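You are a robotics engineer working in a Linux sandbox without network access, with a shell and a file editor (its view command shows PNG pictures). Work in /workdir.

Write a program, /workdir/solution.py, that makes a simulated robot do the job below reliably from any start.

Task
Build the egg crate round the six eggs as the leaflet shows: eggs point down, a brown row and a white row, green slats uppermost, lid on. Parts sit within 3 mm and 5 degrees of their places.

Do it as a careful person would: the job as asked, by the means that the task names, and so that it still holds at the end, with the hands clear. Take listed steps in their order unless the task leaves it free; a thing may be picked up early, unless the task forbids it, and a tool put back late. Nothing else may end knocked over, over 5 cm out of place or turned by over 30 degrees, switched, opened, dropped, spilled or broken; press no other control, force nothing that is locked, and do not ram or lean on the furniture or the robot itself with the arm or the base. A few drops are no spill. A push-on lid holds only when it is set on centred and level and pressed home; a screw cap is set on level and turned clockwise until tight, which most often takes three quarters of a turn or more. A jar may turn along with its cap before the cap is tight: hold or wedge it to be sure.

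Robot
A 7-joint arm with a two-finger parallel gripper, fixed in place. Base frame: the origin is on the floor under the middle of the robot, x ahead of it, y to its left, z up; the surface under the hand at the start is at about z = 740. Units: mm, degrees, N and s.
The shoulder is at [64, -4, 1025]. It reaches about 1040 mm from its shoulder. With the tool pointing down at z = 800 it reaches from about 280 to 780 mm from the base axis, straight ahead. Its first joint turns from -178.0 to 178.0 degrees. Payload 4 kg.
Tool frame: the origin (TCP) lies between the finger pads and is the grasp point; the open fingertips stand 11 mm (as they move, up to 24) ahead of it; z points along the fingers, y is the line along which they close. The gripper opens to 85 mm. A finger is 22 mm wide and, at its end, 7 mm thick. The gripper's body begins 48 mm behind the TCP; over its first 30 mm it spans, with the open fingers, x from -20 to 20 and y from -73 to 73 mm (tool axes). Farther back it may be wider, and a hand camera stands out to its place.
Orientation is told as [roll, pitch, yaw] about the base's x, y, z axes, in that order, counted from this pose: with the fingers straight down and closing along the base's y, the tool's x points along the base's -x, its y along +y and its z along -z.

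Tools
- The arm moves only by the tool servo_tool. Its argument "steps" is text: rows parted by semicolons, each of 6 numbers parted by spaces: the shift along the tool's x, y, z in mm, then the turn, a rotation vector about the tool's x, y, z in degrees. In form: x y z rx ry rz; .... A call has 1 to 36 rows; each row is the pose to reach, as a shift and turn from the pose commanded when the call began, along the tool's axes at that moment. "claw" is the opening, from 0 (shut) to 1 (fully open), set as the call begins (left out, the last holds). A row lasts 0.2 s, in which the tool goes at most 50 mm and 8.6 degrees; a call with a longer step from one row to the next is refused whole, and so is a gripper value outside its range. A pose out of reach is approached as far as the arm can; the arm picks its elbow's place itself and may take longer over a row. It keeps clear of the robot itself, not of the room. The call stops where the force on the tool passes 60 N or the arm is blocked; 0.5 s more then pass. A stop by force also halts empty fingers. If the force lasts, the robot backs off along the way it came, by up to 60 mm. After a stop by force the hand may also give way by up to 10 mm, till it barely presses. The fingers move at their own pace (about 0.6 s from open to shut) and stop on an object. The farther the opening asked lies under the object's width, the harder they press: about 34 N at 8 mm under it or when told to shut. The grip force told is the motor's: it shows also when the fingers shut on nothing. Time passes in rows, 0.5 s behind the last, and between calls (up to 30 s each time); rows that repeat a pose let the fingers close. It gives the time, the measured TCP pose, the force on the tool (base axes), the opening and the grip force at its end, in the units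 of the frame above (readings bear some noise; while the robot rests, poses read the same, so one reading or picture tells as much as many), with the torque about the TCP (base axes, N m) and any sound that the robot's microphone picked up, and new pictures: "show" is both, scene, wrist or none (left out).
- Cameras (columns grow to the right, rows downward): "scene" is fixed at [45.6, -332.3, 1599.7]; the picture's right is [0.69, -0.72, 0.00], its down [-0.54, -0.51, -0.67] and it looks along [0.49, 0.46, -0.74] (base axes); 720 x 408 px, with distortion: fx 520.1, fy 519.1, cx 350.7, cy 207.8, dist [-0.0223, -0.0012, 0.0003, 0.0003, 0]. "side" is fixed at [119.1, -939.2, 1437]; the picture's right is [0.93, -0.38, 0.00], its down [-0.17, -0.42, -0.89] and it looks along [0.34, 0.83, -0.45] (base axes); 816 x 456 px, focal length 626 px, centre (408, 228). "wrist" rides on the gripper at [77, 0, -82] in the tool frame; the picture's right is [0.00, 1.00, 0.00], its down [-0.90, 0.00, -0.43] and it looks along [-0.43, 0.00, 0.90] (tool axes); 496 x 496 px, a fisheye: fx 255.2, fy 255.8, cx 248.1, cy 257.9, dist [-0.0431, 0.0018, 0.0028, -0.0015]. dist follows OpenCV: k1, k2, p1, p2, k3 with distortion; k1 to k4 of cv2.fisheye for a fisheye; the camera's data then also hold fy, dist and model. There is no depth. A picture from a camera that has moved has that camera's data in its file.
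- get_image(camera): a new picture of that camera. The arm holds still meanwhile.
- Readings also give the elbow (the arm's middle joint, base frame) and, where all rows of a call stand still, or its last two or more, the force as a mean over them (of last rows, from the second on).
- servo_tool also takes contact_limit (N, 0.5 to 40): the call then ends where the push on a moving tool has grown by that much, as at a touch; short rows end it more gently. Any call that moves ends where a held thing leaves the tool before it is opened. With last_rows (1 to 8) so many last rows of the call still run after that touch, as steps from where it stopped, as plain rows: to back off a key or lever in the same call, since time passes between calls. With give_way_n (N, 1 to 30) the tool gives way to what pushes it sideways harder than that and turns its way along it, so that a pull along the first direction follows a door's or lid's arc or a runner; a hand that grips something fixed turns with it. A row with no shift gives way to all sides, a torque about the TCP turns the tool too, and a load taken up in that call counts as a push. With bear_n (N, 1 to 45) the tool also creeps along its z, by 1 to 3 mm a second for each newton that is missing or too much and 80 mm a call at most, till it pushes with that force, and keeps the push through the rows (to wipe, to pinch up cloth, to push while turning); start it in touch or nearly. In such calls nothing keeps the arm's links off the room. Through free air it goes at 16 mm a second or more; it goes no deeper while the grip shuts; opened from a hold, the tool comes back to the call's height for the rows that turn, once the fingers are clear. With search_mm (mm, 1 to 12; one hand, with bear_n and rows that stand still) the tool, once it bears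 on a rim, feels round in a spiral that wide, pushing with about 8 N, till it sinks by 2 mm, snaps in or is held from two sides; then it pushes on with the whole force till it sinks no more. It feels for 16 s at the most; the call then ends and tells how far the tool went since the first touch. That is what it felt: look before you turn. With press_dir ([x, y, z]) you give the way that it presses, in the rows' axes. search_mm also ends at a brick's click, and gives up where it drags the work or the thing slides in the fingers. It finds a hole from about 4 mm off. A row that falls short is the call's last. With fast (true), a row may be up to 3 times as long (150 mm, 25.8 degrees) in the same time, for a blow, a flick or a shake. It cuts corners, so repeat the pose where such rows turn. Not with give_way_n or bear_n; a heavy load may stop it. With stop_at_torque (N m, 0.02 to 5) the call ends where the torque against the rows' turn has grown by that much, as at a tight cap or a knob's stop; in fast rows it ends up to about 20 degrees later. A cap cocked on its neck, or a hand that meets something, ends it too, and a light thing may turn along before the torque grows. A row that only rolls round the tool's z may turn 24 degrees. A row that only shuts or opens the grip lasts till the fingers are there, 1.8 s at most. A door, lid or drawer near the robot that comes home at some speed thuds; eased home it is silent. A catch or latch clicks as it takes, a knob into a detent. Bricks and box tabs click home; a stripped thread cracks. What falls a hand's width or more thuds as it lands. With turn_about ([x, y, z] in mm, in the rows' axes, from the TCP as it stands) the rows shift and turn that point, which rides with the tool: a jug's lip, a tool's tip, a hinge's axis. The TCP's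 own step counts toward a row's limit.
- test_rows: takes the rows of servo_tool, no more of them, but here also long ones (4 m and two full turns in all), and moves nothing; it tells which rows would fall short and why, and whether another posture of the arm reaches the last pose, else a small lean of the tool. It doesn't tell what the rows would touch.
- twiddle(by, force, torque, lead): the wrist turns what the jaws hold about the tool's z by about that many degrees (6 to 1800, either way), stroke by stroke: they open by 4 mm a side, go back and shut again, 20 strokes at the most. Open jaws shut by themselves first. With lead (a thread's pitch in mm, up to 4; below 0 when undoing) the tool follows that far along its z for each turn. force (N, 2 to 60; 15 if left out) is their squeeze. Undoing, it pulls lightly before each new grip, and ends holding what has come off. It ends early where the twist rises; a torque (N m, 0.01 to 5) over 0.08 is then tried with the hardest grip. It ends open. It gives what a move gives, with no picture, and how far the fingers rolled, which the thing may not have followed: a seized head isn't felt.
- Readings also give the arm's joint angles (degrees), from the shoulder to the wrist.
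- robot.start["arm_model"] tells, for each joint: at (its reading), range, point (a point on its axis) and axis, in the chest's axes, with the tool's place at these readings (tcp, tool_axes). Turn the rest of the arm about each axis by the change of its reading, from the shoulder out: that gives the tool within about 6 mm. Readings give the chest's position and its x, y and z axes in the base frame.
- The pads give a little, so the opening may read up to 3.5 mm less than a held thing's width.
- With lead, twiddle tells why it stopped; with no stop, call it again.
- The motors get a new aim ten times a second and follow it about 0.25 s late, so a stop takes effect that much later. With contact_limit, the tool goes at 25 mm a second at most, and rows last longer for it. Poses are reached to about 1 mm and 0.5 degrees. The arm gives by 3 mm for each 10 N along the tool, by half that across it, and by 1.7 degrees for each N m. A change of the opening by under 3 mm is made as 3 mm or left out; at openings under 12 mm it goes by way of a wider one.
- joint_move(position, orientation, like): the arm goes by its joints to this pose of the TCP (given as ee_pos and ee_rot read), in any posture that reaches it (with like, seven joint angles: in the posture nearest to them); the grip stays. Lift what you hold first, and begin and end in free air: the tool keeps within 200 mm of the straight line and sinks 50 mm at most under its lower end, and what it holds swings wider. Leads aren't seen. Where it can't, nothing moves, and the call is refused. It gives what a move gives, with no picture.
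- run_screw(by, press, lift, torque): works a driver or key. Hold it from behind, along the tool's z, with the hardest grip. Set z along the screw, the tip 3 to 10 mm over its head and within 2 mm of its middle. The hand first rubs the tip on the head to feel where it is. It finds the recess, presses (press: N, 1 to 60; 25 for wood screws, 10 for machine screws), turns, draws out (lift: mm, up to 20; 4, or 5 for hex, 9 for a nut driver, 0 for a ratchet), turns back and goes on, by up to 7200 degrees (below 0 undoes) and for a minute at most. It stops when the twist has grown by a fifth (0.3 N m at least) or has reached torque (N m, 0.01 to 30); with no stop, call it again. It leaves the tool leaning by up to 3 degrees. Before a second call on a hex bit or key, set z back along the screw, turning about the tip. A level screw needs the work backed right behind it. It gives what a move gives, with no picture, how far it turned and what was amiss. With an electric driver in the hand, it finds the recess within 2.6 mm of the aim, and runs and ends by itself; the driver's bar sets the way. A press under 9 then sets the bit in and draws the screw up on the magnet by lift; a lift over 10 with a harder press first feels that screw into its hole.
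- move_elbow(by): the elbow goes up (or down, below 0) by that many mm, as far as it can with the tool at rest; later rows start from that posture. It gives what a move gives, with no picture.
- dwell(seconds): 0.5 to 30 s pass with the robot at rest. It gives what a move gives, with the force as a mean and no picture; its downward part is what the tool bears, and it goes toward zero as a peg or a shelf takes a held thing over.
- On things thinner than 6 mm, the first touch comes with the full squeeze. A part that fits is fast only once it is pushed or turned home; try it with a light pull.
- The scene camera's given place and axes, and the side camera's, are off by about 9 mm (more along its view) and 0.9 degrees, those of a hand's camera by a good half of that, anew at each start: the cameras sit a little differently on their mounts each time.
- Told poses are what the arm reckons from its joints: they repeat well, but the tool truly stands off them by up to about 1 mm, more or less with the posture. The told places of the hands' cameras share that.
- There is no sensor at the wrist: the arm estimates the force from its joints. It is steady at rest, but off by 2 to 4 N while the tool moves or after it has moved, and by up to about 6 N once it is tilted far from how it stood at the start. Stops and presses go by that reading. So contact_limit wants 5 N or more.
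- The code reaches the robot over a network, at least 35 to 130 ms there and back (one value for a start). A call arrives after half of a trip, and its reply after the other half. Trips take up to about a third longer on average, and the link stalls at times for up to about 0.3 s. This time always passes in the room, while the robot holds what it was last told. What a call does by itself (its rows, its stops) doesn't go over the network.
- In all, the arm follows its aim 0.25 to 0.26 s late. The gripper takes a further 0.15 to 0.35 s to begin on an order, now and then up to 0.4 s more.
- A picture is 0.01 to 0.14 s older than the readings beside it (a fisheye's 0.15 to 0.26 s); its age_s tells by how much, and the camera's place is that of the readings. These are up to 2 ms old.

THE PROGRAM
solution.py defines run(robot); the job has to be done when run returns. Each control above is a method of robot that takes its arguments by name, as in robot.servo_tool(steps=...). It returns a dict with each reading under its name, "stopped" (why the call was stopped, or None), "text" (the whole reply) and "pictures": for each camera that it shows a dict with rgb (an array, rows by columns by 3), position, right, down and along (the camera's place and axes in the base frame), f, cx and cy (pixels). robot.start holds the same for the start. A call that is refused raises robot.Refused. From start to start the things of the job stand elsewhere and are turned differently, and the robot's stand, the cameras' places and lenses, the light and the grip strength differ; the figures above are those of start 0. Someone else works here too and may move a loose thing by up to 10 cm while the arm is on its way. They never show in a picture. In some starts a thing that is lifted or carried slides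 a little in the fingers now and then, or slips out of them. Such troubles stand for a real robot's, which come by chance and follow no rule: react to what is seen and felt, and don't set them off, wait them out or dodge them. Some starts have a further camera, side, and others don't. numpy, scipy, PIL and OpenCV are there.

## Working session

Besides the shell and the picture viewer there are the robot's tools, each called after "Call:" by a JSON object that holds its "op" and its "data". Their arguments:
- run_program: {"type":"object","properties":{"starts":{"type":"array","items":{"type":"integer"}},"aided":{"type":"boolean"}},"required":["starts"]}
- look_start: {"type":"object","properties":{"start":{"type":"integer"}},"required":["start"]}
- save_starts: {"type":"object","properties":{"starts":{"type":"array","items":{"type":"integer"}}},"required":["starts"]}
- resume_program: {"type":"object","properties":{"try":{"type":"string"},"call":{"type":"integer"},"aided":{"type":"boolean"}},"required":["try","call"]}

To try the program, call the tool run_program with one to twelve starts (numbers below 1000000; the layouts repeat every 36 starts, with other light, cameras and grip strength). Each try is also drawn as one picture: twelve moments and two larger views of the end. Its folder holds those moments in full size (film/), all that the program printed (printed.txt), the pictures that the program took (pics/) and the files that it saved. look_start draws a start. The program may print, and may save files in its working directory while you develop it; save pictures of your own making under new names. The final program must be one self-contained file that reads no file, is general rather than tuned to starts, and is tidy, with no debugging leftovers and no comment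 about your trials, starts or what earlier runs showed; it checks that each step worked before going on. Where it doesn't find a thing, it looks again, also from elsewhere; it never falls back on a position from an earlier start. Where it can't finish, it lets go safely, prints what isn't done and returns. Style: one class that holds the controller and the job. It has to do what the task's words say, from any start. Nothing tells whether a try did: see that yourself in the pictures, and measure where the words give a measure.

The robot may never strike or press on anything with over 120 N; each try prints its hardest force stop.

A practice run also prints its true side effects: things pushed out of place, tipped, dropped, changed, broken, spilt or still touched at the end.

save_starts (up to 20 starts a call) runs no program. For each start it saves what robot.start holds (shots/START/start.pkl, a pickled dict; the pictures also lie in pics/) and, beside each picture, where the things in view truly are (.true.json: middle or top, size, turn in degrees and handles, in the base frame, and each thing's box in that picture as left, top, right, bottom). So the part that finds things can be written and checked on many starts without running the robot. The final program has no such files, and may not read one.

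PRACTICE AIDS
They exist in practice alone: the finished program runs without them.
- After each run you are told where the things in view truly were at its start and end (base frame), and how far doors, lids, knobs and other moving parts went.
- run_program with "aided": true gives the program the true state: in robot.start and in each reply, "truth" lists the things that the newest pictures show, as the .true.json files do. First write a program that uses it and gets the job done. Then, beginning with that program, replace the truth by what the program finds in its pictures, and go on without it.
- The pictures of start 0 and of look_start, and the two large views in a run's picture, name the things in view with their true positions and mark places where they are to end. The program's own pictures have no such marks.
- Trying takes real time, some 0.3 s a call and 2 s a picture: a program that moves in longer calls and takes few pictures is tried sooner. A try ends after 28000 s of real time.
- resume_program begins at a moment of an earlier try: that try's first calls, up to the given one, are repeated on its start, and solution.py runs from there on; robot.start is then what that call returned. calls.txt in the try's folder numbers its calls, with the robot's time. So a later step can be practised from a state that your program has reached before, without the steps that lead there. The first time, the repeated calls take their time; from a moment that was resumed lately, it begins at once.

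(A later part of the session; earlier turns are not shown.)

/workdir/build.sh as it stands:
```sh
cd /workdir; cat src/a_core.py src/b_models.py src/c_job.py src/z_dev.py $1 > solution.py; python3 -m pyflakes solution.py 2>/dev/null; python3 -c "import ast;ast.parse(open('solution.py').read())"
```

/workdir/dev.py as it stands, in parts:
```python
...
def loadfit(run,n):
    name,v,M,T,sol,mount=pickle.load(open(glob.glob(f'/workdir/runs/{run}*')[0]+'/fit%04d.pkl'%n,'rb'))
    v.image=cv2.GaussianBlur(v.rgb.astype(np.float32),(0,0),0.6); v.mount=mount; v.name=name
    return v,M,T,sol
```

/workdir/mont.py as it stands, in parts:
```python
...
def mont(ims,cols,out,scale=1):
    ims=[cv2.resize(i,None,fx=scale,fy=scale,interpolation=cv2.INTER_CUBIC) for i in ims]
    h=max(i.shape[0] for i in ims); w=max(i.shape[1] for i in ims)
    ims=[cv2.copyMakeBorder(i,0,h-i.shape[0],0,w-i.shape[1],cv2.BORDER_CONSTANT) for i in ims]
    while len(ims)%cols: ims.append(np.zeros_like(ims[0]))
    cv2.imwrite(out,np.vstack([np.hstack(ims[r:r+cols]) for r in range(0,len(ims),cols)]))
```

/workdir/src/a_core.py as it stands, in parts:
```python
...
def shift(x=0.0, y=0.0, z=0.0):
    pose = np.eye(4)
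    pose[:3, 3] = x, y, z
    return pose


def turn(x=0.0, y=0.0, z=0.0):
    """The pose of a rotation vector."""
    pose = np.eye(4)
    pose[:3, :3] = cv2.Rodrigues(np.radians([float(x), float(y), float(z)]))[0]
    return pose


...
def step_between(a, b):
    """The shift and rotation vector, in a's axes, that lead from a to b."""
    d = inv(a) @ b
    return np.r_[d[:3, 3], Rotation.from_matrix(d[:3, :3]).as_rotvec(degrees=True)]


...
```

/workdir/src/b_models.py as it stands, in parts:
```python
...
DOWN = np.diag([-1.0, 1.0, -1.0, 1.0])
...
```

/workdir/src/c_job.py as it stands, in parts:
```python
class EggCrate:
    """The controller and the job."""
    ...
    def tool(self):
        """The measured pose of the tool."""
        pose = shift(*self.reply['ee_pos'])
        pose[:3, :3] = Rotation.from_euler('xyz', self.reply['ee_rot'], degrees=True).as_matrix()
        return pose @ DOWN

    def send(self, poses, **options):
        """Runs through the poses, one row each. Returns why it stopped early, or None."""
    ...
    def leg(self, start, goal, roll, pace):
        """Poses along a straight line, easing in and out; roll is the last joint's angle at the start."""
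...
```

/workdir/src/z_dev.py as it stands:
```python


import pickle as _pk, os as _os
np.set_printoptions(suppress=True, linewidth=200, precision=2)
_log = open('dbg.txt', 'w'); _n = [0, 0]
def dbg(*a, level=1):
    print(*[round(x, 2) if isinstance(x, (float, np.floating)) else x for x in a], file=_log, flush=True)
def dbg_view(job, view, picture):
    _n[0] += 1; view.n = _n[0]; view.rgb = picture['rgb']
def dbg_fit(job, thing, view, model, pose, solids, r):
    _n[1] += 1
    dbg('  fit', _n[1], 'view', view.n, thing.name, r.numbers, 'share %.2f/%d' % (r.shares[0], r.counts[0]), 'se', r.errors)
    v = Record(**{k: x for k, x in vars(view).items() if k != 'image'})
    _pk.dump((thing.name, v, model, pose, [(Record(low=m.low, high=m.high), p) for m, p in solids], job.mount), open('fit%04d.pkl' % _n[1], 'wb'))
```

```bash
cd /workdir && cat dev.py ov.py mont.py; ls; ls runs runs/008_start4 | head -80
```

```text
import os; os.environ['OMP_NUM_THREADS']='1'
import pickle,json,glob,time
exec(open('/workdir/src/a_core.py').read()); exec(open('/workdir/src/b_models.py').read())
from mont import mont
np.set_printoptions(suppress=True,linewidth=170,precision=2)
DOWN=np.diag([-1.,1,-1,1])
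def tool_of(pos,rpy):
    T=np.eye(4); T[:3,:3]=Rotation.from_euler('xyz',rpy,degrees=True).as_matrix(); T=T@DOWN; T[:3,3]=pos; return T
def mkview(pic,l=None):
    told=np.eye(4); A=np.array([pic['right'],pic['down'],pic['along']],float).T; u,_,v=np.linalg.svd(A); told[:3,:3]=u@v; told[:3,3]=pic['position']
    v=Record(image=cv2.GaussianBlur(pic['rgb'].astype(np.float32),(0,0),0.6),rgb=pic['rgb'],told=told,dist=np.array(pic['dist']),focal=np.array([pic['f'],pic['fy']]),centre=np.array([pic['cx'],pic['cy']]))
    if l: v.tool=tool_of(l['ee_pos'],l['ee_rot']); v.opening=l['grip']
    return v
def loadlog(p): return [mkview(l['pic'],l) for l in pickle.load(open(p+'/log.pkl','rb'))]
def truth(i):
    th={}
    for f in glob.glob(f'/workdir/shots/{i}/pics/*.true.json'):
        for t in json.load(open(f))['things']: th[(t['name'],tuple(t['centre']))]=t
    return list(th.values())
def overlay(entries,scale=3,crop=None,spread=1):
    view=entries[0][0]
    im=cv2.resize(np.ascontiguousarray(view.rgb[...,::-1]),None,fx=scale,fy=scale,interpolation=cv2.INTER_CUBIC)
    allp=[]
    for e in entries:
        t=edge_tracks(*e,reach=3)
        if not len(t.index): continue
        o,w=best_edges(t,spread); allp.append(t.pixels)
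        for p,oo,ww in zip(t.pixels,o,w):
            c=(0,255,0) if ww>0.5 and abs(oo)<0.8 else (255,128,0) if ww>0.5 else (0,0,255)
            cv2.circle(im,tuple(np.rint(((p+0.5)*scale-0.5)*16).astype(int)),20,c,-1,cv2.LINE_AA,4)
    if crop is None and allp:
        p=np.concatenate(allp); lo=np.maximum(p.min(0)-12,0); hi=p.max(0)+12; crop=(lo[0],lo[1],hi[0],hi[1])
    if crop is None: return im
    x0,y0,x1,y1=(int(c*scale) for c in crop)
    return im[y0:y1,x0:x1]
from collections import defaultdict
def groups(P,M,reach=5,spread=2,minn=12):
    G=defaultdict(list)
    for v,T,sol in P:
        t=edge_tracks(v,M,T,sol,reach); o,w=best_edges(t,spread)
        for k,i in enumerate(t.index):
            if w[k]<0.7: continue
            p=M.points[i]; a=int(np.abs(M.tangent[i]).argmax())
            key=('ring',) if np.abs(M.out[i]).max()<0.9999 else ('xyz'[a],)+tuple(float(round(abs(p[j]),1)) for j in range(3) if j!=a)
            J=[((project(v,carry(T,p+0.1*e))-t.pixels[k])@t.across[k])/0.1 for e in (M.out[i],M.up[i])]
            G[key].append((J[0],J[1],o[k]))
    for key in sorted(G,key=str):
        A=np.array(G[key]); w=np.ones(len(A))
        if len(A)<minn: continue
        for _ in range(8):
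            x=np.linalg.solve((A[:,:2].T*w)@A[:,:2]+np.eye(2)*.1,(A[:,:2].T*w)@A[:,2]); r=A[:,2]-A[:,:2]@x; w=1/(1+(r/.5)**2)**2
        print('  ',key,len(A),'out %.2f up %.2f'%tuple(x),'mad %.2f'%np.median(abs(r)))
def loadfit(run,n):
    name,v,M,T,sol,mount=pickle.load(open(glob.glob(f'/workdir/runs/{run}*')[0]+'/fit%04d.pkl'%n,'rb'))
    v.image=cv2.GaussianBlur(v.rgb.astype(np.float32),(0,0),0.6); v.mount=mount; v.name=name
    return v,M,T,sol
import sys
from dev import *
# ov.py run scale cols n[,n..] ...
run,scale,cols=sys.argv[1],float(sys.argv[2]),int(sys.argv[3])
mont([overlay([loadfit(run,int(n)) for n in a.rstrip('f').split(',')],scale,(0,0,496,420) if a.endswith('f') else None) for a in sys.argv[4:]],cols,'v/m.png')
import sys,pickle,cv2,numpy as np
def mont(ims,cols,out,scale=1):
    ims=[cv2.resize(i,None,fx=scale,fy=scale,interpolation=cv2.INTER_CUBIC) for i in ims]
    h=max(i.shape[0] for i in ims); w=max(i.shape[1] for i in ims)
    ims=[cv2.copyMakeBorder(i,0,h-i.shape[0],0,w-i.shape[1],cv2.BORDER_CONSTANT) for i in ims]
    while len(ims)%cols: ims.append(np.zeros_like(ims[0]))
    cv2.imwrite(out,np.vstack([np.hstack(ims[r:r+cols]) for r in range(0,len(ims),cols)]))
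base.py
build.sh
cal0.npy
cal0b.npy
cal1.py
cal2.py
cam.py
dev.py
m0.npy
mont.py
ov.py
pics
r1.py
r2.py
r3.py
r4.py
runs
shots
solution.py
src
start0
t1.py
t2.py
t3.py
t4.py
t5.py
t6.py
t7.py
t8.py
tab.py
v
runs:
003_start0
004_start0
005_start0
006_start0
007_start1
007_start2
007_start3
007_start4
007_start5
007_start6
008_start4

runs/008_start4:
calls.txt
dbg.txt
film
film.png
fit0001.pkl
fit0002.pkl
fit0003.pkl
fit0004.pkl
fit0005.pkl
fit0006.pkl
fit0007.pkl
fit0008.pkl
fit0009.pkl
fit0010.pkl
fit0011.pkl
fit0012.pkl
fit0013.pkl
fit0014.pkl
fit0015.pkl
fit0016.pkl
fit0017.pkl
fit0018.pkl
fit0019.pkl
fit0020.pkl
fit0021.pkl
fit0022.pkl
fit0023.pkl
fit0024.pkl
fit0025.pkl
fit0026.pkl
fit0027.pkl
fit0028.pkl
fit0029.pkl
fit0030.pkl
fit0031.pkl
fit0032.pkl
fit0033.pkl
fit0034.pkl
fit0035.pkl
fit0036.pkl
fit0037.pkl
fit0038.pkl
fit0039.pkl
fit0040.pkl
fit0041.pkl
fit0042.pkl
fit0043.pkl
fit0044.pkl
fit0045.pkl
fit0046.pkl
fit0047.pkl
fit0048.pkl
fit0049.pkl
fit0050.pkl
fit0051.pkl
fit0052.pkl
fit0053.pkl
fit0054.pkl
fit0055.pkl
fit0056.pkl
fit0057.pkl
fit0058.pkl
fit0059.pkl
fit0060.pkl
fit0061.pkl
fit0062.pkl
```

View /workdir/start0/pics/000_scene.png

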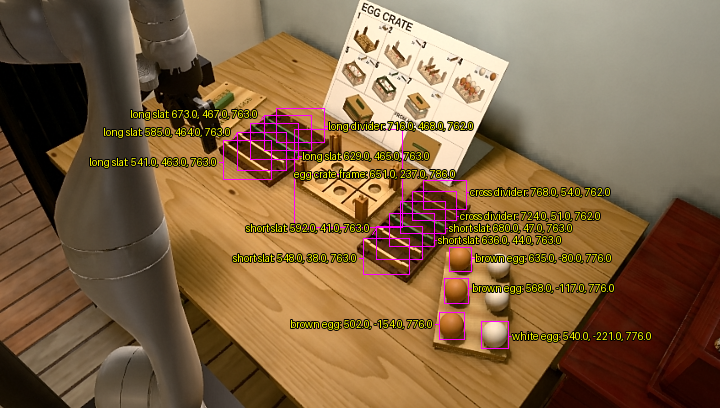

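```bash
cd /workdir && cat runs/008_start4/dbg.txt | cut -c1-200 | sed -n 1,110p
```

```text
move [ 476. -100.  997.] -180 err [-0.33  0.   -0.55 -0.23 -0.1   0.09] st 418 t 9.1
move [476. 230. 997.] -180 err [ 0.37 -0.2   0.45 -0.23 -0.1   0.09] st 467 t 12.6
move [476. 560. 997.] -180 err [-0.15 -0.4  -0.16 -0.03  0.1   0.09] st 692 t 16.0
move [602.42 237.4  875.22] -180 err [ 0.07  0.3   0.5  -0.06 -0.1  -0.09] st 493 t 20.6
  fit 1 view 4 frame [ 0.55  0.96 -4.75 -0.52 -0.59 -0.49] share 0.88/905 se [0.08 0.09 0.2  0.12 0.12 0.03]
move [657.98 238.85 878.01] -180 err [ 0.02  0.05  0.21 -0.2   0.2  -0.1 ] st 664 t 23.8
  fit 2 view 5 frame [-0.01 -1.43 -4.24 -0.41 -0.72  0.34] share 0.87/865 se [0.07 0.11 0.17 0.11 0.15 0.06]
move [629.22 196.93 871.94] -100 err [-0.19  0.22 -0.07 -0.05 -0.2   0.09] st 556 t 29.3
  fit 3 view 6 frame [-0.49 -0.74 -4.63  0.66 -0.62 -0.47] share 0.87/681 se [0.11 0.1  0.26 0.16 0.19 0.06]
move [641.89 261.48 878.01] -90 err [-0.68  0.21  0.01  0.    0.    0.3 ] st 658 t 32.5
  fit 4 view 7 frame [ 1.54 -0.04 -4.16  0.6  -0.63  0.36] share 0.94/497 se [0.13 0.09 0.22 0.18 0.12 0.07]
move [622.42 245.2  878.01] -15 err [-0.27  0.07 -0.19  0.1  -0.    0.  ] st 635 t 37.6
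  fit 5 view 8 frame [-0.79  2.34 -4.19  0.72  0.39  0.09] share 0.84/844 se [0.08 0.12 0.17 0.11 0.14 0.06]
move [584.28 260.3  863.93] -15 err [ 0.16 -0.24  0.08 -0.17  0.2   0.09] st 527 t 40.4
  fit 6 view 9 frame [ 0.28  2.96 -3.4   0.77  0.3   0.09] share 0.79/867 se [0.08 0.15 0.14 0.1  0.1  0.08]
calib [-0.32  1.78 -4.16  0.56 -0.67 -0.01  2.16 -4.31 -0.6  -0.42] rms [0.14 0.17 0.15 0.14 0.15 0.14]
long rack [485.  475.  739.4] -94.08 0.4
short rack [562.5  27.5 739.4] -88.23 0.36
===== long divider
move [660.12 456.32 827.5 ] -94 err [-0.34  0.21 -0.3   0.07  0.   -0.27] st 711 t 51.6
  fit 7 view 10 long divider [-1.92  0.53 -0.   -0.   -0.   -0.34] share 0.76/96 se [0.51 0.19 0.3  0.3  0.1  0.19]
move [660.74 458.2  802.5 ] -94 err [ 0.16  0.75 -0.37  0.03  0.   -0.11] st 709 t 53.0
gripped 4.0 32.8 [ 0.39  0.37  0.04  0.16 -0.03 -0.13]
move [660.74 458.2  832.5 ] -94 err [-0.47  0.1  -0.54  0.03  0.   -0.11] st 713 t 58.3
move [638.66 236.08 819.5 ] -91 err [-0.13  0.34  0.17  0.17 -0.1   0.1 ] st 606 t 61.9
  fit 8 view 11 frame [ 0.13  0.09  0.19 -0.01 -0.    0.01] share 0.87/503 se [0.07 0.1  0.17 0.09 0.08 0.06]
  fit 9 view 11 long divider [ 0.34 -0.47 -0.12 -0.04 -0.04  0.22] share 0.24/60 se [0.58 0.3  0.94 0.3  0.49 0.24]
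aim-view [-0.11  0.37  0.12  0.17 -0.03  0.07]
move [639.23 236.28 802.81] -91 err [-0.35 -0.43  0.22 -0.12  0.26 -0.2 ] st 604 t 63.3
  fit 10 view 12 frame [-0.07  0.04 -0.17  0.01  0.01  0.02] share 0.80/507 se [0.07 0.1  0.15 0.09 0.07 0.06]
  fit 11 view 12 long divider [-1.29  0.   -0.04 -0.    0.01  0.01] share 0.21/56 se [0.4  0.26 1.   0.29 0.5  0.27]
aim-view [-0.35 -0.46  0.23 -0.21  0.33 -0.19]
offset [-1.51  0.22 -0.01  0.28  0.33 -0.07]
try 0 err [-0.36  1.31  2.76  0.1   0.1  -0.15] F [0.1, 2.1, 2.4] [0.0, -0.11, 0.29]
move [638.78 234.72 802.56] -90 err [ 0.37 -0.08  0.05  0.07  0.01  0.12] st 603 t 66.0
  fit 12 view 13 frame [ 0.26 -0.25  0.03  0.01  0.    0.  ] share 0.84/492 se [0.07 0.1  0.15 0.09 0.07 0.06]
  fit 13 view 13 long divider [-0.16  0.07 -0.    0.01 -0.    0.01] share 0.21/54 se [0.48 0.25 1.   0.3  0.5  0.27]
aim-view [ 0.42 -0.13  0.05 -0.   -0.01  0.08]
offset [ 0.48  0.24  0.05 -0.03  0.01 -0.07]
try 1 err [ 0.69  0.96  2.55  0.   -0.01 -0.12] F [0.1, 1.5, 2.3] [-0.07, -0.01, 0.03]
move [638.46 235.59 802.55] -90 err [-0.04  0.35 -0.58  0.07 -0.01  0.12] st 603 t 68.7
  fit 14 view 14 frame [-0.18  0.14 -0.03  0.01 -0.01 -0.05] share 0.86/492 se [0.07 0.1  0.15 0.09 0.07 0.06]
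  fit 15 view 14 long divider [-0.1   0.07  0.01  0.01  0.    0.  ] share 0.21/54 se [0.43 0.25 0.99 0.3  0.5  0.27]
aim-view [-0.08  0.3  -0.6   0.    0.01  0.14]
offset [ 0.42  0.19  0.6  -0.05  0.03 -0.07]
try 2 err [ 0.37  0.32  2.4  -0.01  0.1  -0.08] F [-1.6, 1.3, 1.8] [0.03, -0.08, -0.12]
move [638.59 235.84 802.51] -91 err [ 0.62  0.2   1.    0.08 -0.1   0.08] st 603 t 71.4
  fit 16 view 15 frame [-0.05  0.01 -0.   -0.   -0.02  0.06] share 0.83/492 se [0.07 0.1  0.15 0.09 0.07 0.06]
  fit 17 view 15 long divider [-0.82  0.06 -0.02  0.    0.01  0.  ] share 0.22/54 se [0.49 0.24 1.   0.3  0.5  0.26]
aim-view [ 0.59  0.19  0.99  0.06 -0.03  0.07]
offset [-1.51  0.12 -0.83 -0.09  0.02 -0.09]
try 3 err [ 0.03 -0.31  1.85 -0.01 -0.17 -0.04] F [-1.8, 1.2, 1.5] [0.27, -0.13, -0.07]
move [638.61 235.21 802.53] -90 err [-0.47  0.09 -0.19  0.07 -0.27  0.14] st 603 t 73.9
  fit 18 view 16 frame [ 0.92 -0.29 -0.17 -0.    0.   -0.05] share 0.83/510 se [0.07 0.1  0.15 0.09 0.07 0.06]
  fit 19 view 16 long divider [-0.07  0.07 -0.    0.   -0.    0.01] share 0.22/54 se [0.43 0.25 0.99 0.3  0.5  0.27]
aim-view [-0.5   0.13 -0.19  0.02 -0.24  0.03]
offset [ 0.49  0.4   0.23  0.01 -0.22  0.01]
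try 4 err [ 0.36 -0.31  0.53 -0.   -0.18  0.01] F [-1.9, 0.5, -0.4] [0.26, -0.45, -0.13]
down [ 0.83 -0.36  0.82 -0.1  -0.28 -0.06] F [-1.1, 0.3, 1.8]
move [638.31 235.02 832.37] -91 err [ 0.03 -0.3  -0.95  0.09 -0.26  0.09] st 607 t 79.7
  fit 20 view 17 frame [ 0.78  0.26  0.21 -0.    0.01 -0.07] share 0.78/539 se [0.08 0.11 0.19 0.09 0.08 0.06]
  fit 21 view 17 long divider [-0.03  0.47 -1.13 -0.22  0.22 -0.13] share 0.64/95 se [0.76 0.22 1.69 0.44 1.37 0.15]
===== short divider
move [739.35   2.77 827.5 ] -88 err [ 0.27  0.55 -0.96  0.01 -0.2  -0.41] st 694 t 83.7
  fit 22 view 18 short divider [ 0.6  -0.54 -0.    0.   -0.   -0.26] share 0.94/72 se [0.47 0.18 0.3  0.3  0.1  0.19]
move [738.7    2.15 802.5 ] -88 err [ 0.07  0.6  -0.91 -0.15 -0.2  -0.18] st 689 t 85.0
gripped 4.0 33.2 [-0.29  0.41 -0.89 -0.02 -0.16 -0.13]
move [738.7    2.15 832.5 ] -88 err [ 0.46  0.51 -0.81 -0.15 -0.2  -0.18] st 693 t 90.1
move [608.78 268.81 819.55] 179 err [ 0.06  0.11 -0.56 -0.09  0.2  -0.36] st 549 t 96.0
  fit 23 view 19 frame [ 0.2  -0.29  0.06  0.02  0.01  0.01] share 0.84/674 se [0.07 0.07 0.14 0.07 0.07 0.03]
  fit 24 view 19 short divider [ 0.07 -0.04 -0.01 -0.   -0.    0.01] share 0.07/48 se [0.54 0.4  0.99 0.3  0.49 0.29]
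aim-view [ 0.08  0.14 -0.56 -0.08  0.31 -0.38]
move [608.53 268.55 802.61] 179 err [-0.13  0.25  0.39  0.15 -0.13  0.22] st 546 t 97.4
  fit 25 view 20 frame [ 0.31 -0.04  0.11  0.01  0.    0.01] share 0.82/662 se [0.07 0.07 0.13 0.07 0.07 0.03]
  fit 26 view 20 short divider [ 0.   -0.03  0.02 -0.    0.   -0.02] share 0.30/48 se [2.   0.21 1.   0.3  0.5  0.27]
aim-view [-0.12  0.24  0.41  0.15 -0.02  0.18]
offset [-0.08 -0.1  -0.51 -0.2  -0.02 -0.19]
try 0 err [-0.66 -0.17  4.5  -0.29  0.37 -0.19] F [-2.5, 1.9, 4.4] [-0.23, -0.34, -0.29]
move [608.4  268.24 802.7 ] 179 err [ 0.15 -0.16 -0.17  0.13 -0.13  0.26] st 545 t 99.9
  fit 27 view 21 frame [-0.25 -0.15 -0.12 -0.01  0.01  0.01] share 0.81/667 se [0.07 0.07 0.12 0.07 0.07 0.03]
  fit 28 view 21 short divider [ 0.    0.    0.03  0.    0.   -0.03] share 0.34/48 se [2.   0.22 1.   0.3  0.5  0.27]
aim-view [ 0.18 -0.18 -0.18  0.1   0.01  0.2 ]
offset [-0.24  0.08  0.33 -0.19 -0.   -0.21]
try 1 err [-0.57  0.31  4.63  0.01  0.19  0.  ] F [-3.6, -0.2, 3.9] [0.04, -0.51, -0.01]
move [608.26 268.51 802.57] 179 err [-0.17  0.11  0.03  0.01 -0.21 -0.1 ] st 545 t 102.7
  fit 29 view 22 frame [ 0.19 -0.02  0.02 -0.   -0.01 -0.01] share 0.83/671 se [0.06 0.06 0.12 0.07 0.07 0.03]
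  fit 30 view 22 short divider [ 0.   -0.02  0.03 -0.    0.   -0.02] share 0.29/48 se [2.   0.22 1.   0.3  0.5  0.28]
aim-view [-0.19  0.13 -0.02 -0.04 -0.11 -0.07]
offset [ 0.23 -0.14 -0.15  0.03 -0.11  0.13]
try 2 err [-0.28 -0.1   4.61  0.01  0.19  0.02] F [-4.3, 2.8, 6.0] [-0.18, -0.47, -0.13]
move [608.25 268.3  802.59] 179 err [-0.32  0.01  0.22  0.03 -0.21 -0.12] st 545 t 105.4
  fit 31 view 23 frame [-0.01  0.2  -0.15 -0.01 -0.    0.01] share 0.82/670 se [0.07 0.06 0.12 0.07 0.07 0.03]
  fit 32 view 23 short divider [-0.   -0.04  0.02 -0.    0.   -0.02] share 0.31/48 se [2.   0.21 1.   0.3  0.5  0.27]
aim-view [-0.33 -0.    0.17 -0.   -0.11 -0.1 ]
offset [ 0.53 -0.05 -0.21  0.03 -0.11  0.13]
try 3 err [-0.21 -0.42  4.9   0.    0.09  0.02] F [-3.2, 1.0, 5.5] [-0.14, -0.26, -0.04]
move [608.45 268.3  802.45] 179 err [-0.02 -0.1   0.25 -0.1   0.09 -0.02] st 546 t 108.1
  fit 33 view 24 frame [ 0.02 -0.07  0.17  0.   -0.01 -0.03] share 0.82/668 se [0.07 0.06 0.12 0.07 0.07 0.03]
  fit 34 view 24 short divider [ 0.   -0.05  0.02 -0.    0.   -0.01] share 0.30/48 se [2.   0.21 1.   0.3  0.5  0.28]
aim-view [-0.03 -0.11  0.23 -0.05  0.17 -0.05]
offset [-0.21 -0.12 -0.33  0.05  0.16  0.1 ]
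try 4 err [-0.37  0.11  4.53 -0.01  0.09 -0.04] F [-3.7, 1.1, 5.2] [-0.17, -0.31, -0.03]
move [608.4  268.3  802.62] 179 err [ 0.11  0.1  -0.78 -0.   -0.31  0.04] st 546 t 110.6
  fit 35 view 25 frame [-0.08  0.05  0.19  0.   -0.01  0.02] share 0.84/675 se [0.07 0.06 0.12 0.07 0.07 0.03]
  fit 36 view 25 short divider [ 0.    0.01  0.03  0.    0.   -0.04] share 0.35/48 se [2.   0.22 1.   0.3  0.5  0.27]
aim-view [ 0.09  0.1  -0.82  0.04 -0.13  0.02]
offset [ 0.25  0.24  0.51 -0.02 -0.17 -0.05]
try 5 err [-0.92 -0.01  3.95  0.09  0.09 -0.21] F [-3.0, 0.8, 5.9] [-0.17, -0.3, 0.0]
move [608.44 268.43 802.8 ] 179 err [-0.07  0.13  0.5   0.01 -0.11 -0.01] st 546 t 113.3
  fit 37 view 26 frame [-0.05 -0.11 -0.16 -0.01  0.   -0.  ] share 0.84/667 se [0.07 0.06 0.12 0.07 0.07 0.03]
```

```bash
cd /workdir && cat > raw.py <<'EOF'
import sys
from dev import *
# raw.py run scale cols crop n n n
run,scale,cols=sys.argv[1],float(sys.argv[2]),int(sys.argv[3]); x0,y0,x1,y1=map(int,sys.argv[4].split(','))
mont([np.ascontiguousarray(loadfit(run,int(a))[0].rgb[y0:y1,x0:x1,::-1]) for a in sys.argv[5:]],cols,'v/m.png',scale)
EOF
sed -n 110,260p runs/008_start4/dbg.txt | grep -E "=====|slat|try|down|STOP|gripped" | cut -c1-150; python3 raw.py 008 1.3 3 0,0,496,400 7 11 21 22 26 45
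```

```text
try 6 err [-1.24  0.1   4.56 -0.01  0.4  -0.16] F [-3.3, 0.2, 5.1] [-0.13, -0.36, -0.24]
try 7 err [-0.75 -0.07  4.08 -0.11  0.39 -0.04] F [-2.2, 0.8, 4.9] [-0.04, -0.25, 0.01]
STOPPED stopped in row 3: the force on the tool changed by as much as was asked; the commanded pose now lies on the row's line, as far along as the to
down [-0.95 -0.38 11.18 -0.11  0.39 -0.04] F [-0.5, 2.1, -0.3]
===== short divider
gripped 4.0 32.8 [-0.26 -0.74 -0.15  0.11 -0.02  0.02]
try 0 err [ 0.23 -0.02  0.02  0.19  0.1  -0.16] F [-1.5, 1.7, -2.3] [-0.04, -0.23, 0.05]
down [ 0.23  0.18 -0.48  0.19  0.1  -0.16] F [-2.2, 0.9, 0.1]
===== long plain slat
  fit 50 view 33 long plain slat [-2.24  0.23  0.02 -0.01  0.   -0.66] share 0.77/104 se [0.45 0.18 0.3  0.3  0.1  0.12]
gripped 5.9 35.2 [-0.32 -0.07  0.66  0.14 -0.19 -0.04]
  fit 52 view 34 long plain slat [-0.07 -0.18 -0.16 -0.02 -0.04 -0.12] share 0.70/82 se [0.69 0.2  0.96 0.3  0.48 0.14]
  fit 54 view 35 long plain slat [-0.06 -0.11 -0.15 -0.01 -0.03 -0.06] share 0.69/76 se [0.69 0.21 0.96 0.3  0.48 0.16]
try 0 err [-0.34  0.23  0.58 -0.1  -0.05 -0.05] F [-0.9, -0.2, 0.0] [0.25, -0.17, 0.02]
STOPPED stopped in row 9: the force on the tool changed by as much as was asked; the commanded pose now lies on the row's line, as far along as the to
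down [ 0.06  0.2  45.16 -0.01  0.25  0.13] F [-1.7, -1.1, 1.2]
  fit 56 view 36 long plain slat [ 0.03  0.56  0.37 -0.22  0.13 -0.06] share 0.27/167 se [0.99 0.23 2.92 0.43 1.98 0.19]
===== long plain slat
  fit 57 view 37 long plain slat [-2.06 -0.01  0.03 -0.    0.   -0.24] share 0.84/104 se [0.44 0.18 0.3  0.3  0.1  0.13]
gripped 5.9 35.1 [ 0.08  0.09  2.6  -0.12 -0.4   0.06]
  fit 59 view 38 long plain slat [ 0.04  0.03  0.02 -0.    0.01 -0.02] share 0.48/76 se [0.7  0.24 0.97 0.3  0.48 0.16]
  fit 61 view 39 long plain slat [-0.03 -0.02 -0.01 -0.01 -0.   -0.02] share 0.51/76 se [0.69 0.25 0.96 0.3  0.48 0.17]
try 0 err [ 0.    0.27  0.49 -0.01 -0.33  0.05] F [-0.3, -0.3, 0.0] [0.32, -0.04, 0.0]
STOPPED stopped in row 3: the force on the tool changed by as much as was asked; the commanded pose now lies on the row's line, as far along as the to
down [ 0.34 -0.01 57.55 -0.11 -0.23  0.08] F [-1.2, 0.3, -0.9]
  fit 63 view 40 long plain slat [-0.19 -0.43  0.03  0.2  -0.22  0.02] share 0.66/117 se [0.62 0.24 2.01 0.45 1.85 0.14]
===== short plain slat
  fit 64 view 41 short plain slat [ 3.07 -0.93  0.    0.    0.   -0.07] share 0.78/54 se [0.43 0.22 0.3  0.3  0.1  0.32]
gripped 5.9 35.4 [ 0.26 -0.07 -0.16 -0.11  0.1   0.06]
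  fit 66 view 42 short plain slat [ 1.04  0.15 -0.03  0.01 -0.01 -0.06] share 0.34/38 se [0.34 0.25 0.99 0.3  0.5  0.25]
  fit 68 view 43 short plain slat [ 0.99  0.17 -0.    0.01 -0.01 -0.04] share 0.29/38 se [0.34 0.27 0.99 0.3  0.5  0.26]
try 0 err [ 0.87 -0.36 -0.54  0.03 -0.45  0.05] F [-2.7, 0.4, 0.8] [0.09, -0.24, 0.07]
down [ 1.21  0.16  4.66  0.03 -0.45  0.05] F [-1.5, 2.3, 0.2]
  fit 70 view 44 short plain slat [ 0.33 -0.16 -0.33  0.08  0.62 -0.02] share 0.88/58 se [0.74 0.24 2.77 0.46 1.45 0.25]
===== short plain slat
  fit 71 view 45 short plain slat [ 3.51 -0.91  0.    0.01  0.   -0.14] share 0.70/54 se [0.46 0.22 0.3  0.3  0.1  0.3 ]
gripped 5.9 35.4 [ 0.49 -0.64  0.08  0.21  0.05  0.22]
  fit 73 view 46 short plain slat [ 0.99  0.06  0.    0.   -0.01 -0.03] share 0.16/32 se [0.42 0.3  0.99 0.3  0.5  0.27]
  fit 75 view 47 short plain slat [ 0.98  0.07  0.04  0.   -0.   -0.04] share 0.23/32 se [0.31 0.32 0.98 0.3  0.5  0.27]
try 0 err [-0.62  0.2  -0.81  0.02 -0.47 -0.13] F [-1.2, 1.6, -1.3] [0.01, -0.02, 0.1]
down [-0.25  0.22  4.4   0.02 -0.47 -0.13] F [-2.2, 1.0, -1.1]
  fit 77 view 48 short plain slat [ 0.33 -0.08 -0.46  0.04  0.67  0.07] share 0.84/58 se [0.74 0.24 2.7  0.46 1.43 0.24]
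===== long green slat
  fit 78 view 49 long green slat [-2.22  0.13  0.02 -0.    0.   -0.5 ] share 0.74/103 se [0.45 0.19 0.3  0.3  0.1  0.16]
gripped 5.9 35.9 [-0.23 -0.33 -0.12  0.3  -0.22 -0.18]
  fit 80 view 50 long green slat [-0.56  0.09 -0.16  0.02 -0.02 -0.08] share 0.96/77 se [0.7  0.19 0.93 0.3  0.48 0.13]
  fit 82 view 51 long green slat [ 0.12  0.41 -0.03  0.04  0.01 -0.05] share 0.69/82 se [1.9  0.17 0.96 0.3  0.5  0.13]
try 0 err [ 0.42 -1.23 -6.7  -0.51 -0.9   0.16] F [0.5, -0.4, 1.1] [0.1, -0.3, -0.04]
STOPPED stopped in row 5: the force on the tool changed by as much as was asked; the commanded pose now lies on the row's line, as far along as the to
down [-1.2  -2.97 13.64 -0.7  -1.    0.31] F [-1.2, 0.7, 0.2]
  fit 84 view 52 long green slat [-0.   -0.42  0.5   0.18 -0.13 -0.03] share 0.63/105 se [1.   0.23 2.83 0.46 1.98 0.15]
===== long green slat
  fit 85 view 53 long green slat [-1.97  0.66  0.02 -0.    0.   -0.01] share 0.60/103 se [0.46 0.19 0.3  0.3  0.1  0.16]
gripped 5.9 35.4 [-0.9   0.94 -0.62  0.07 -0.08 -0.12]
  fit 87 view 54 long green slat [ 0.    0.33 -0.12  0.03 -0.03 -0.01] share 0.81/82 se [0.69 0.19 0.95 0.3  0.48 0.13]
```

View /workdir/v/m.png

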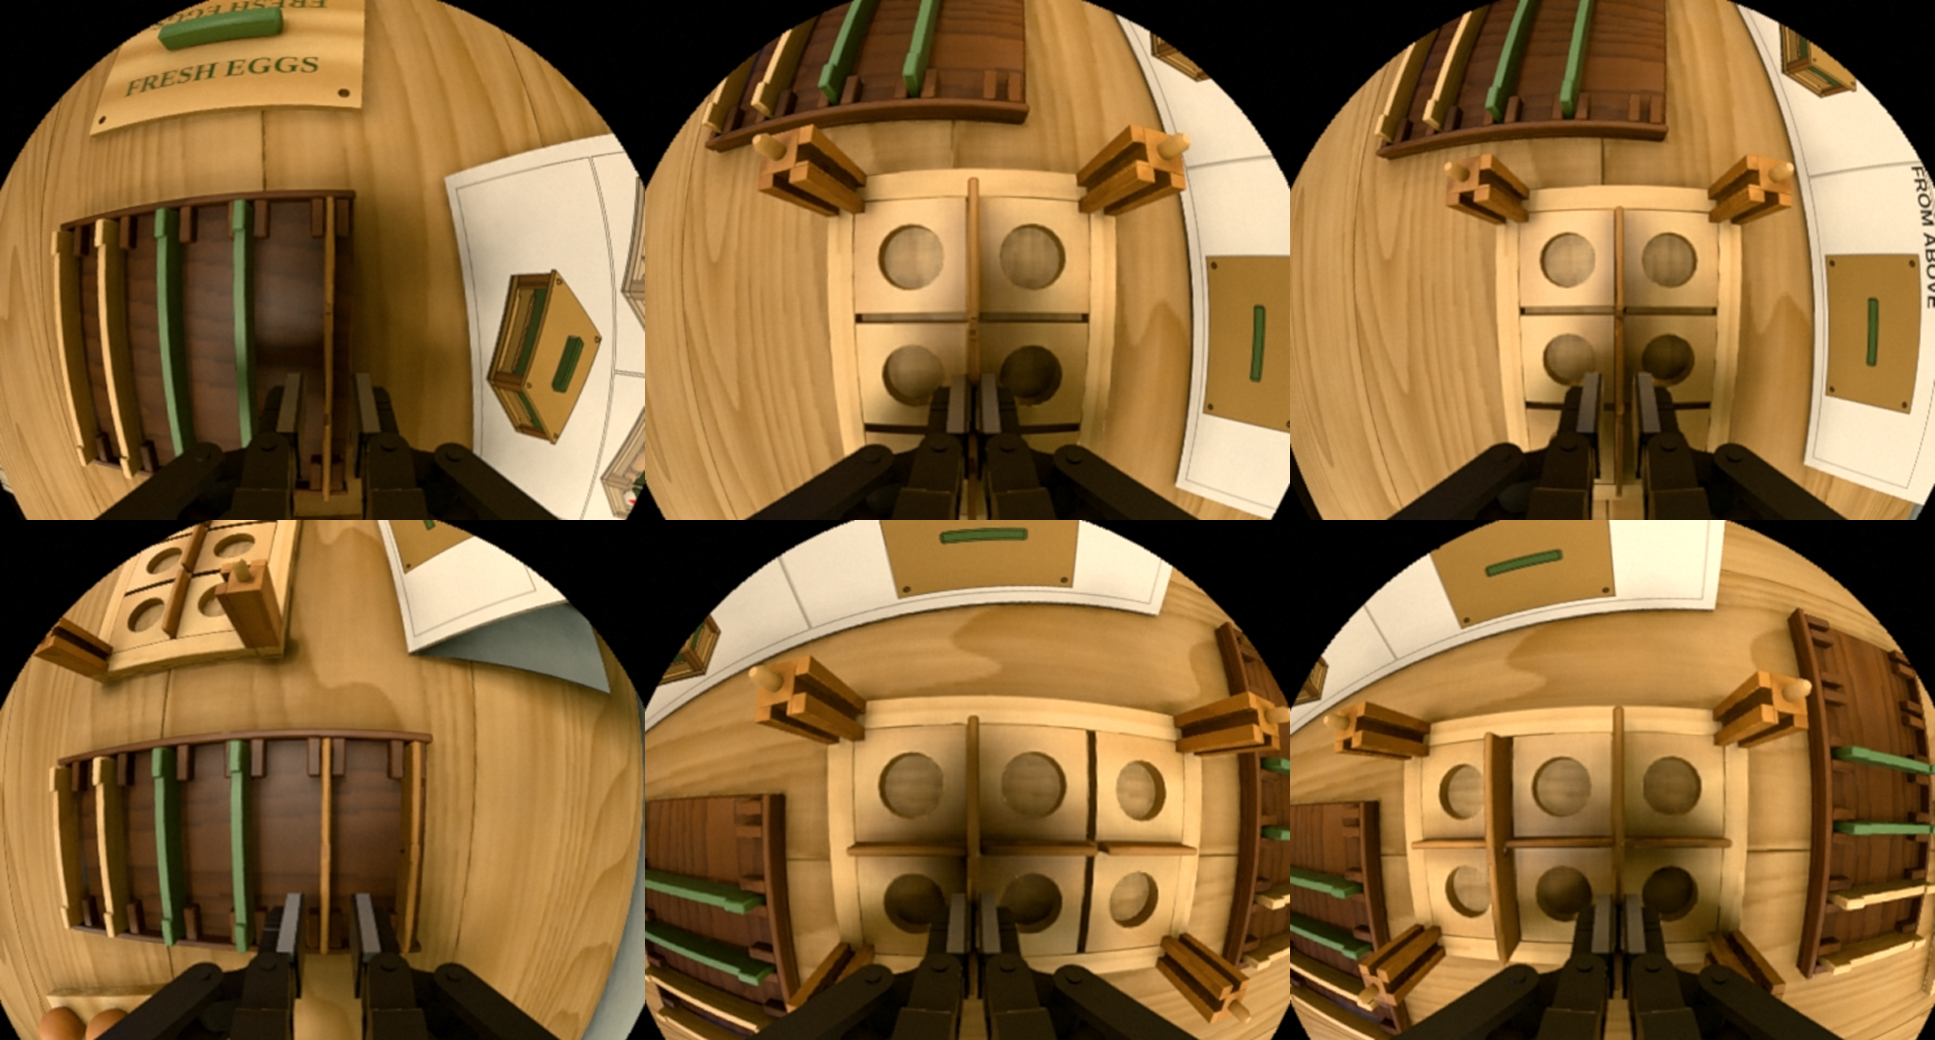

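```bash
cd /workdir && cat > x1.py <<'EOF'

def run(robot):
    j=EggCrate(robot)
    rng=np.random.default_rng(0)
    res={}
    def note(k): 
        e=step_between(j.aim,j.tool()); w=j.tool()[:3,3]-j.aim[:3,3]
        res.setdefault(k,[]).append(np.r_[e,j.reply['ft_force']])
    for trial in range(8):
        yaw=(-90,-180)[trial%2]
        P=shift(620+rng.uniform(-40,40),240+rng.uniform(-40,40),930)@turn(z=yaw+rng.uniform(-10,10))@DOWN@turn(y=15)
        for name,row,n in (('r0.25',0.25,20),('r0.5',0.5,10),('r1.2',1.2,5),('r2.4',2.4,3),('r5',5,2),('one1.2',1.2,1),('one2',2,1),('one3',3,1)):
            Q=shift(*rng.uniform(-15,15,3))@P@turn(*rng.uniform(-2,2,3))
            poses,_=j.leg(j.aim,Q,j.reply['joint angles'][6],45)
            j.send(poses+[Q],claw=0); note('long')
            A=j.aim
            j.send([shift(z=-row*i)@A for i in range(1,n+1)]); note(name)
        j.robot.dwell(seconds=2); 
        j.send([j.aim]); note('dwell')
        for i in range(6):
            j.send([shift(z=-1.2)@j.aim]); note('seq1.2_%d'%(i//2))
        for i in range(4):
            j.send([shift(z=-1.2)@j.aim@shift(y=0.4*(-1)**i)]); note('zig')
    for k,v in res.items():
        v=np.array(v); print(k,len(v),'mean',v[:,:6].mean(0),'sd',v[:,:6].std(0),'max',np.abs(v[:,:6]).max(0))
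    _pk.dump(res,open('res.pkl','wb'))
EOF
sh build.sh x1.py
```

```text
(no output)
```

Call:
{"op": "run_program", "data": {"starts": [4]}}

```text
start 4: the program ran to its end; ended at 295 s after 225 calls; force stops 0; side effects: none; picture: runs/009_start4/film.png
truly, at the start (base frame, mm): egg crate frame middle [639.0, 242.0, 786.0], turned -90.0 degrees; long slat middle [486.0, 478.0, 763.0], turned -94.0 degrees; short slat middle [562.0, 24.0, 763.0], turned -88.0 degrees; long slat middle [530.0, 475.0, 763.0], turned -94.0 degrees; short slat middle [606.0, 25.0, 763.0], turned -88.0 degrees; long slat middle [573.0, 471.0, 763.0], turned -94.0 degrees; short slat middle [650.0, 26.0, 763.0], turned -88.0 degrees; long slat middle [617.0, 468.0, 763.0], turned -94.0 degrees; short slat middle [694.0, 27.0, 763.0], turned -88.0 degrees; long divider middle [661.0, 465.0, 762.0], turned -94.0 degrees; cross divider middle [738.0, 29.0, 762.0], turned -88.0 degrees; cross divider middle [782.0, 30.0, 762.0], turned -88.0 degrees; brown egg middle [508.0, -141.0, 776.0], turned -74.0 degrees; brown egg middle [581.0, -120.0, 776.0], turned -74.0 degrees; brown egg middle [654.0, -99.0, 776.0], turned -74.0 degrees; white egg middle [529.0, -214.0, 776.0], turned -74.0 degrees
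truly, at the end (base frame, mm): egg crate frame middle [639.0, 242.0, 786.0], turned -90.0 degrees; long slat middle [486.0, 478.0, 763.0], turned -94.0 degrees; short slat middle [562.0, 24.0, 763.0], turned -88.0 degrees; long slat middle [530.0, 475.0, 763.0], turned -94.0 degrees; short slat middle [606.0, 25.0, 763.0], turned -88.0 degrees; long slat middle [573.0, 471.0, 763.0], turned -94.0 degrees; short slat middle [650.0, 26.0, 763.0], turned -88.0 degrees; long slat middle [617.0, 468.0, 763.0], turned -94.0 degrees; short slat middle [694.0, 27.0, 763.0], turned -88.0 degrees; long divider middle [661.0, 465.0, 762.0], turned -94.0 degrees; cross divider middle [738.0, 29.0, 762.0], turned -88.0 degrees; cross divider middle [782.0, 30.0, 762.0], turned -88.0 degrees; brown egg middle [508.0, -141.0, 776.0], turned -74.0 degrees; brown egg middle [581.0, -120.0, 776.0], turned -74.0 degrees; brown egg middle [654.0, -99.0, 776.0], turned -74.0 degrees; white egg middle [529.0, -214.0, 776.0], turned -74.0 degrees
long 64 mean [-0.03  0.12 -0.05  0.01  0.01  0.01] sd [0.34 0.3  0.32 0.14 0.13 0.14] max [0.69 1.01 0.87 0.35 0.28 0.32]
r0.25 8 mean [ 0.08  0.14  0.11  0.01  0.01 -0.  ] sd [0.32 0.19 0.39 0.12 0.09 0.15] max [0.65 0.49 0.62 0.19 0.14 0.24]
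r0.5 8 mean [-0.1   0.17 -0.13 -0.01  0.   -0.05] sd [0.18 0.2  0.38 0.1  0.13 0.14] max [0.38 0.67 0.59 0.17 0.23 0.23]
r1.2 8 mean [-0.14  0.04  0.22  0.   -0.01  0.02] sd [0.36 0.24 0.27 0.14 0.11 0.17] max [0.62 0.43 0.61 0.32 0.19 0.25]
r2.4 8 mean [-0.05  0.15  0.16  0.02  0.01 -0.  ] sd [0.23 0.38 0.19 0.1  0.16 0.13] max [0.46 0.81 0.56 0.22 0.23 0.24]
r5 8 mean [-0.06  0.16  0.2   0.01 -0.1   0.04] sd [0.22 0.28 0.18 0.15 0.06 0.15] max [0.46 0.67 0.47 0.24 0.2  0.32]
one1.2 8 mean [-0.07  0.14  0.04 -0.   -0.03  0.04] sd [0.13 0.34 0.24 0.18 0.11 0.12] max [0.22 0.81 0.5  0.31 0.22 0.22]
one2 8 mean [-0.28  0.13  0.18  0.06 -0.01  0.01] sd [0.27 0.31 0.28 0.06 0.16 0.11] max [0.65 0.69 0.55 0.14 0.28 0.21]
one3 8 mean [-0.17  0.21  0.2  -0.    0.06 -0.01] sd [0.3  0.24 0.3  0.22 0.15 0.11] max [0.55 0.56 0.65 0.43 0.25 0.19]
dwell 8 mean [-0.09  0.18  0.01  0.01  0.08 -0.01] sd [0.23 0.22 0.24 0.17 0.15 0.11] max [0.46 0.57 0.42 0.33 0.25 0.19]
seq1.2_0 16 mean [-0.14  0.15 -0.17  0.    0.06 -0.01] sd [0.22 0.17 0.13 0.18 0.15 0.11] max [0.59 0.4  0.42 0.33 0.25 0.19]
seq1.2_1 16 mean [-0.03  0.07 -0.18 -0.    0.06 -0.01] sd [0.19 0.23 0.25 0.17 0.14 0.11] max [0.39 0.64 0.59 0.33 0.25 0.19]
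seq1.2_2 16 mean [-0.22  0.07 -0.18 -0.    0.06 -0.01] sd [0.26 0.24 0.17 0.17 0.14 0.11] max [0.55 0.54 0.45 0.33 0.25 0.19]
zig 32 mean [ 0.08  0.23 -0.19  0.    0.06 -0.01] sd [0.33 0.38 0.23 0.18 0.14 0.11] max [0.73 0.97 0.59 0.35 0.25 0.29]
```

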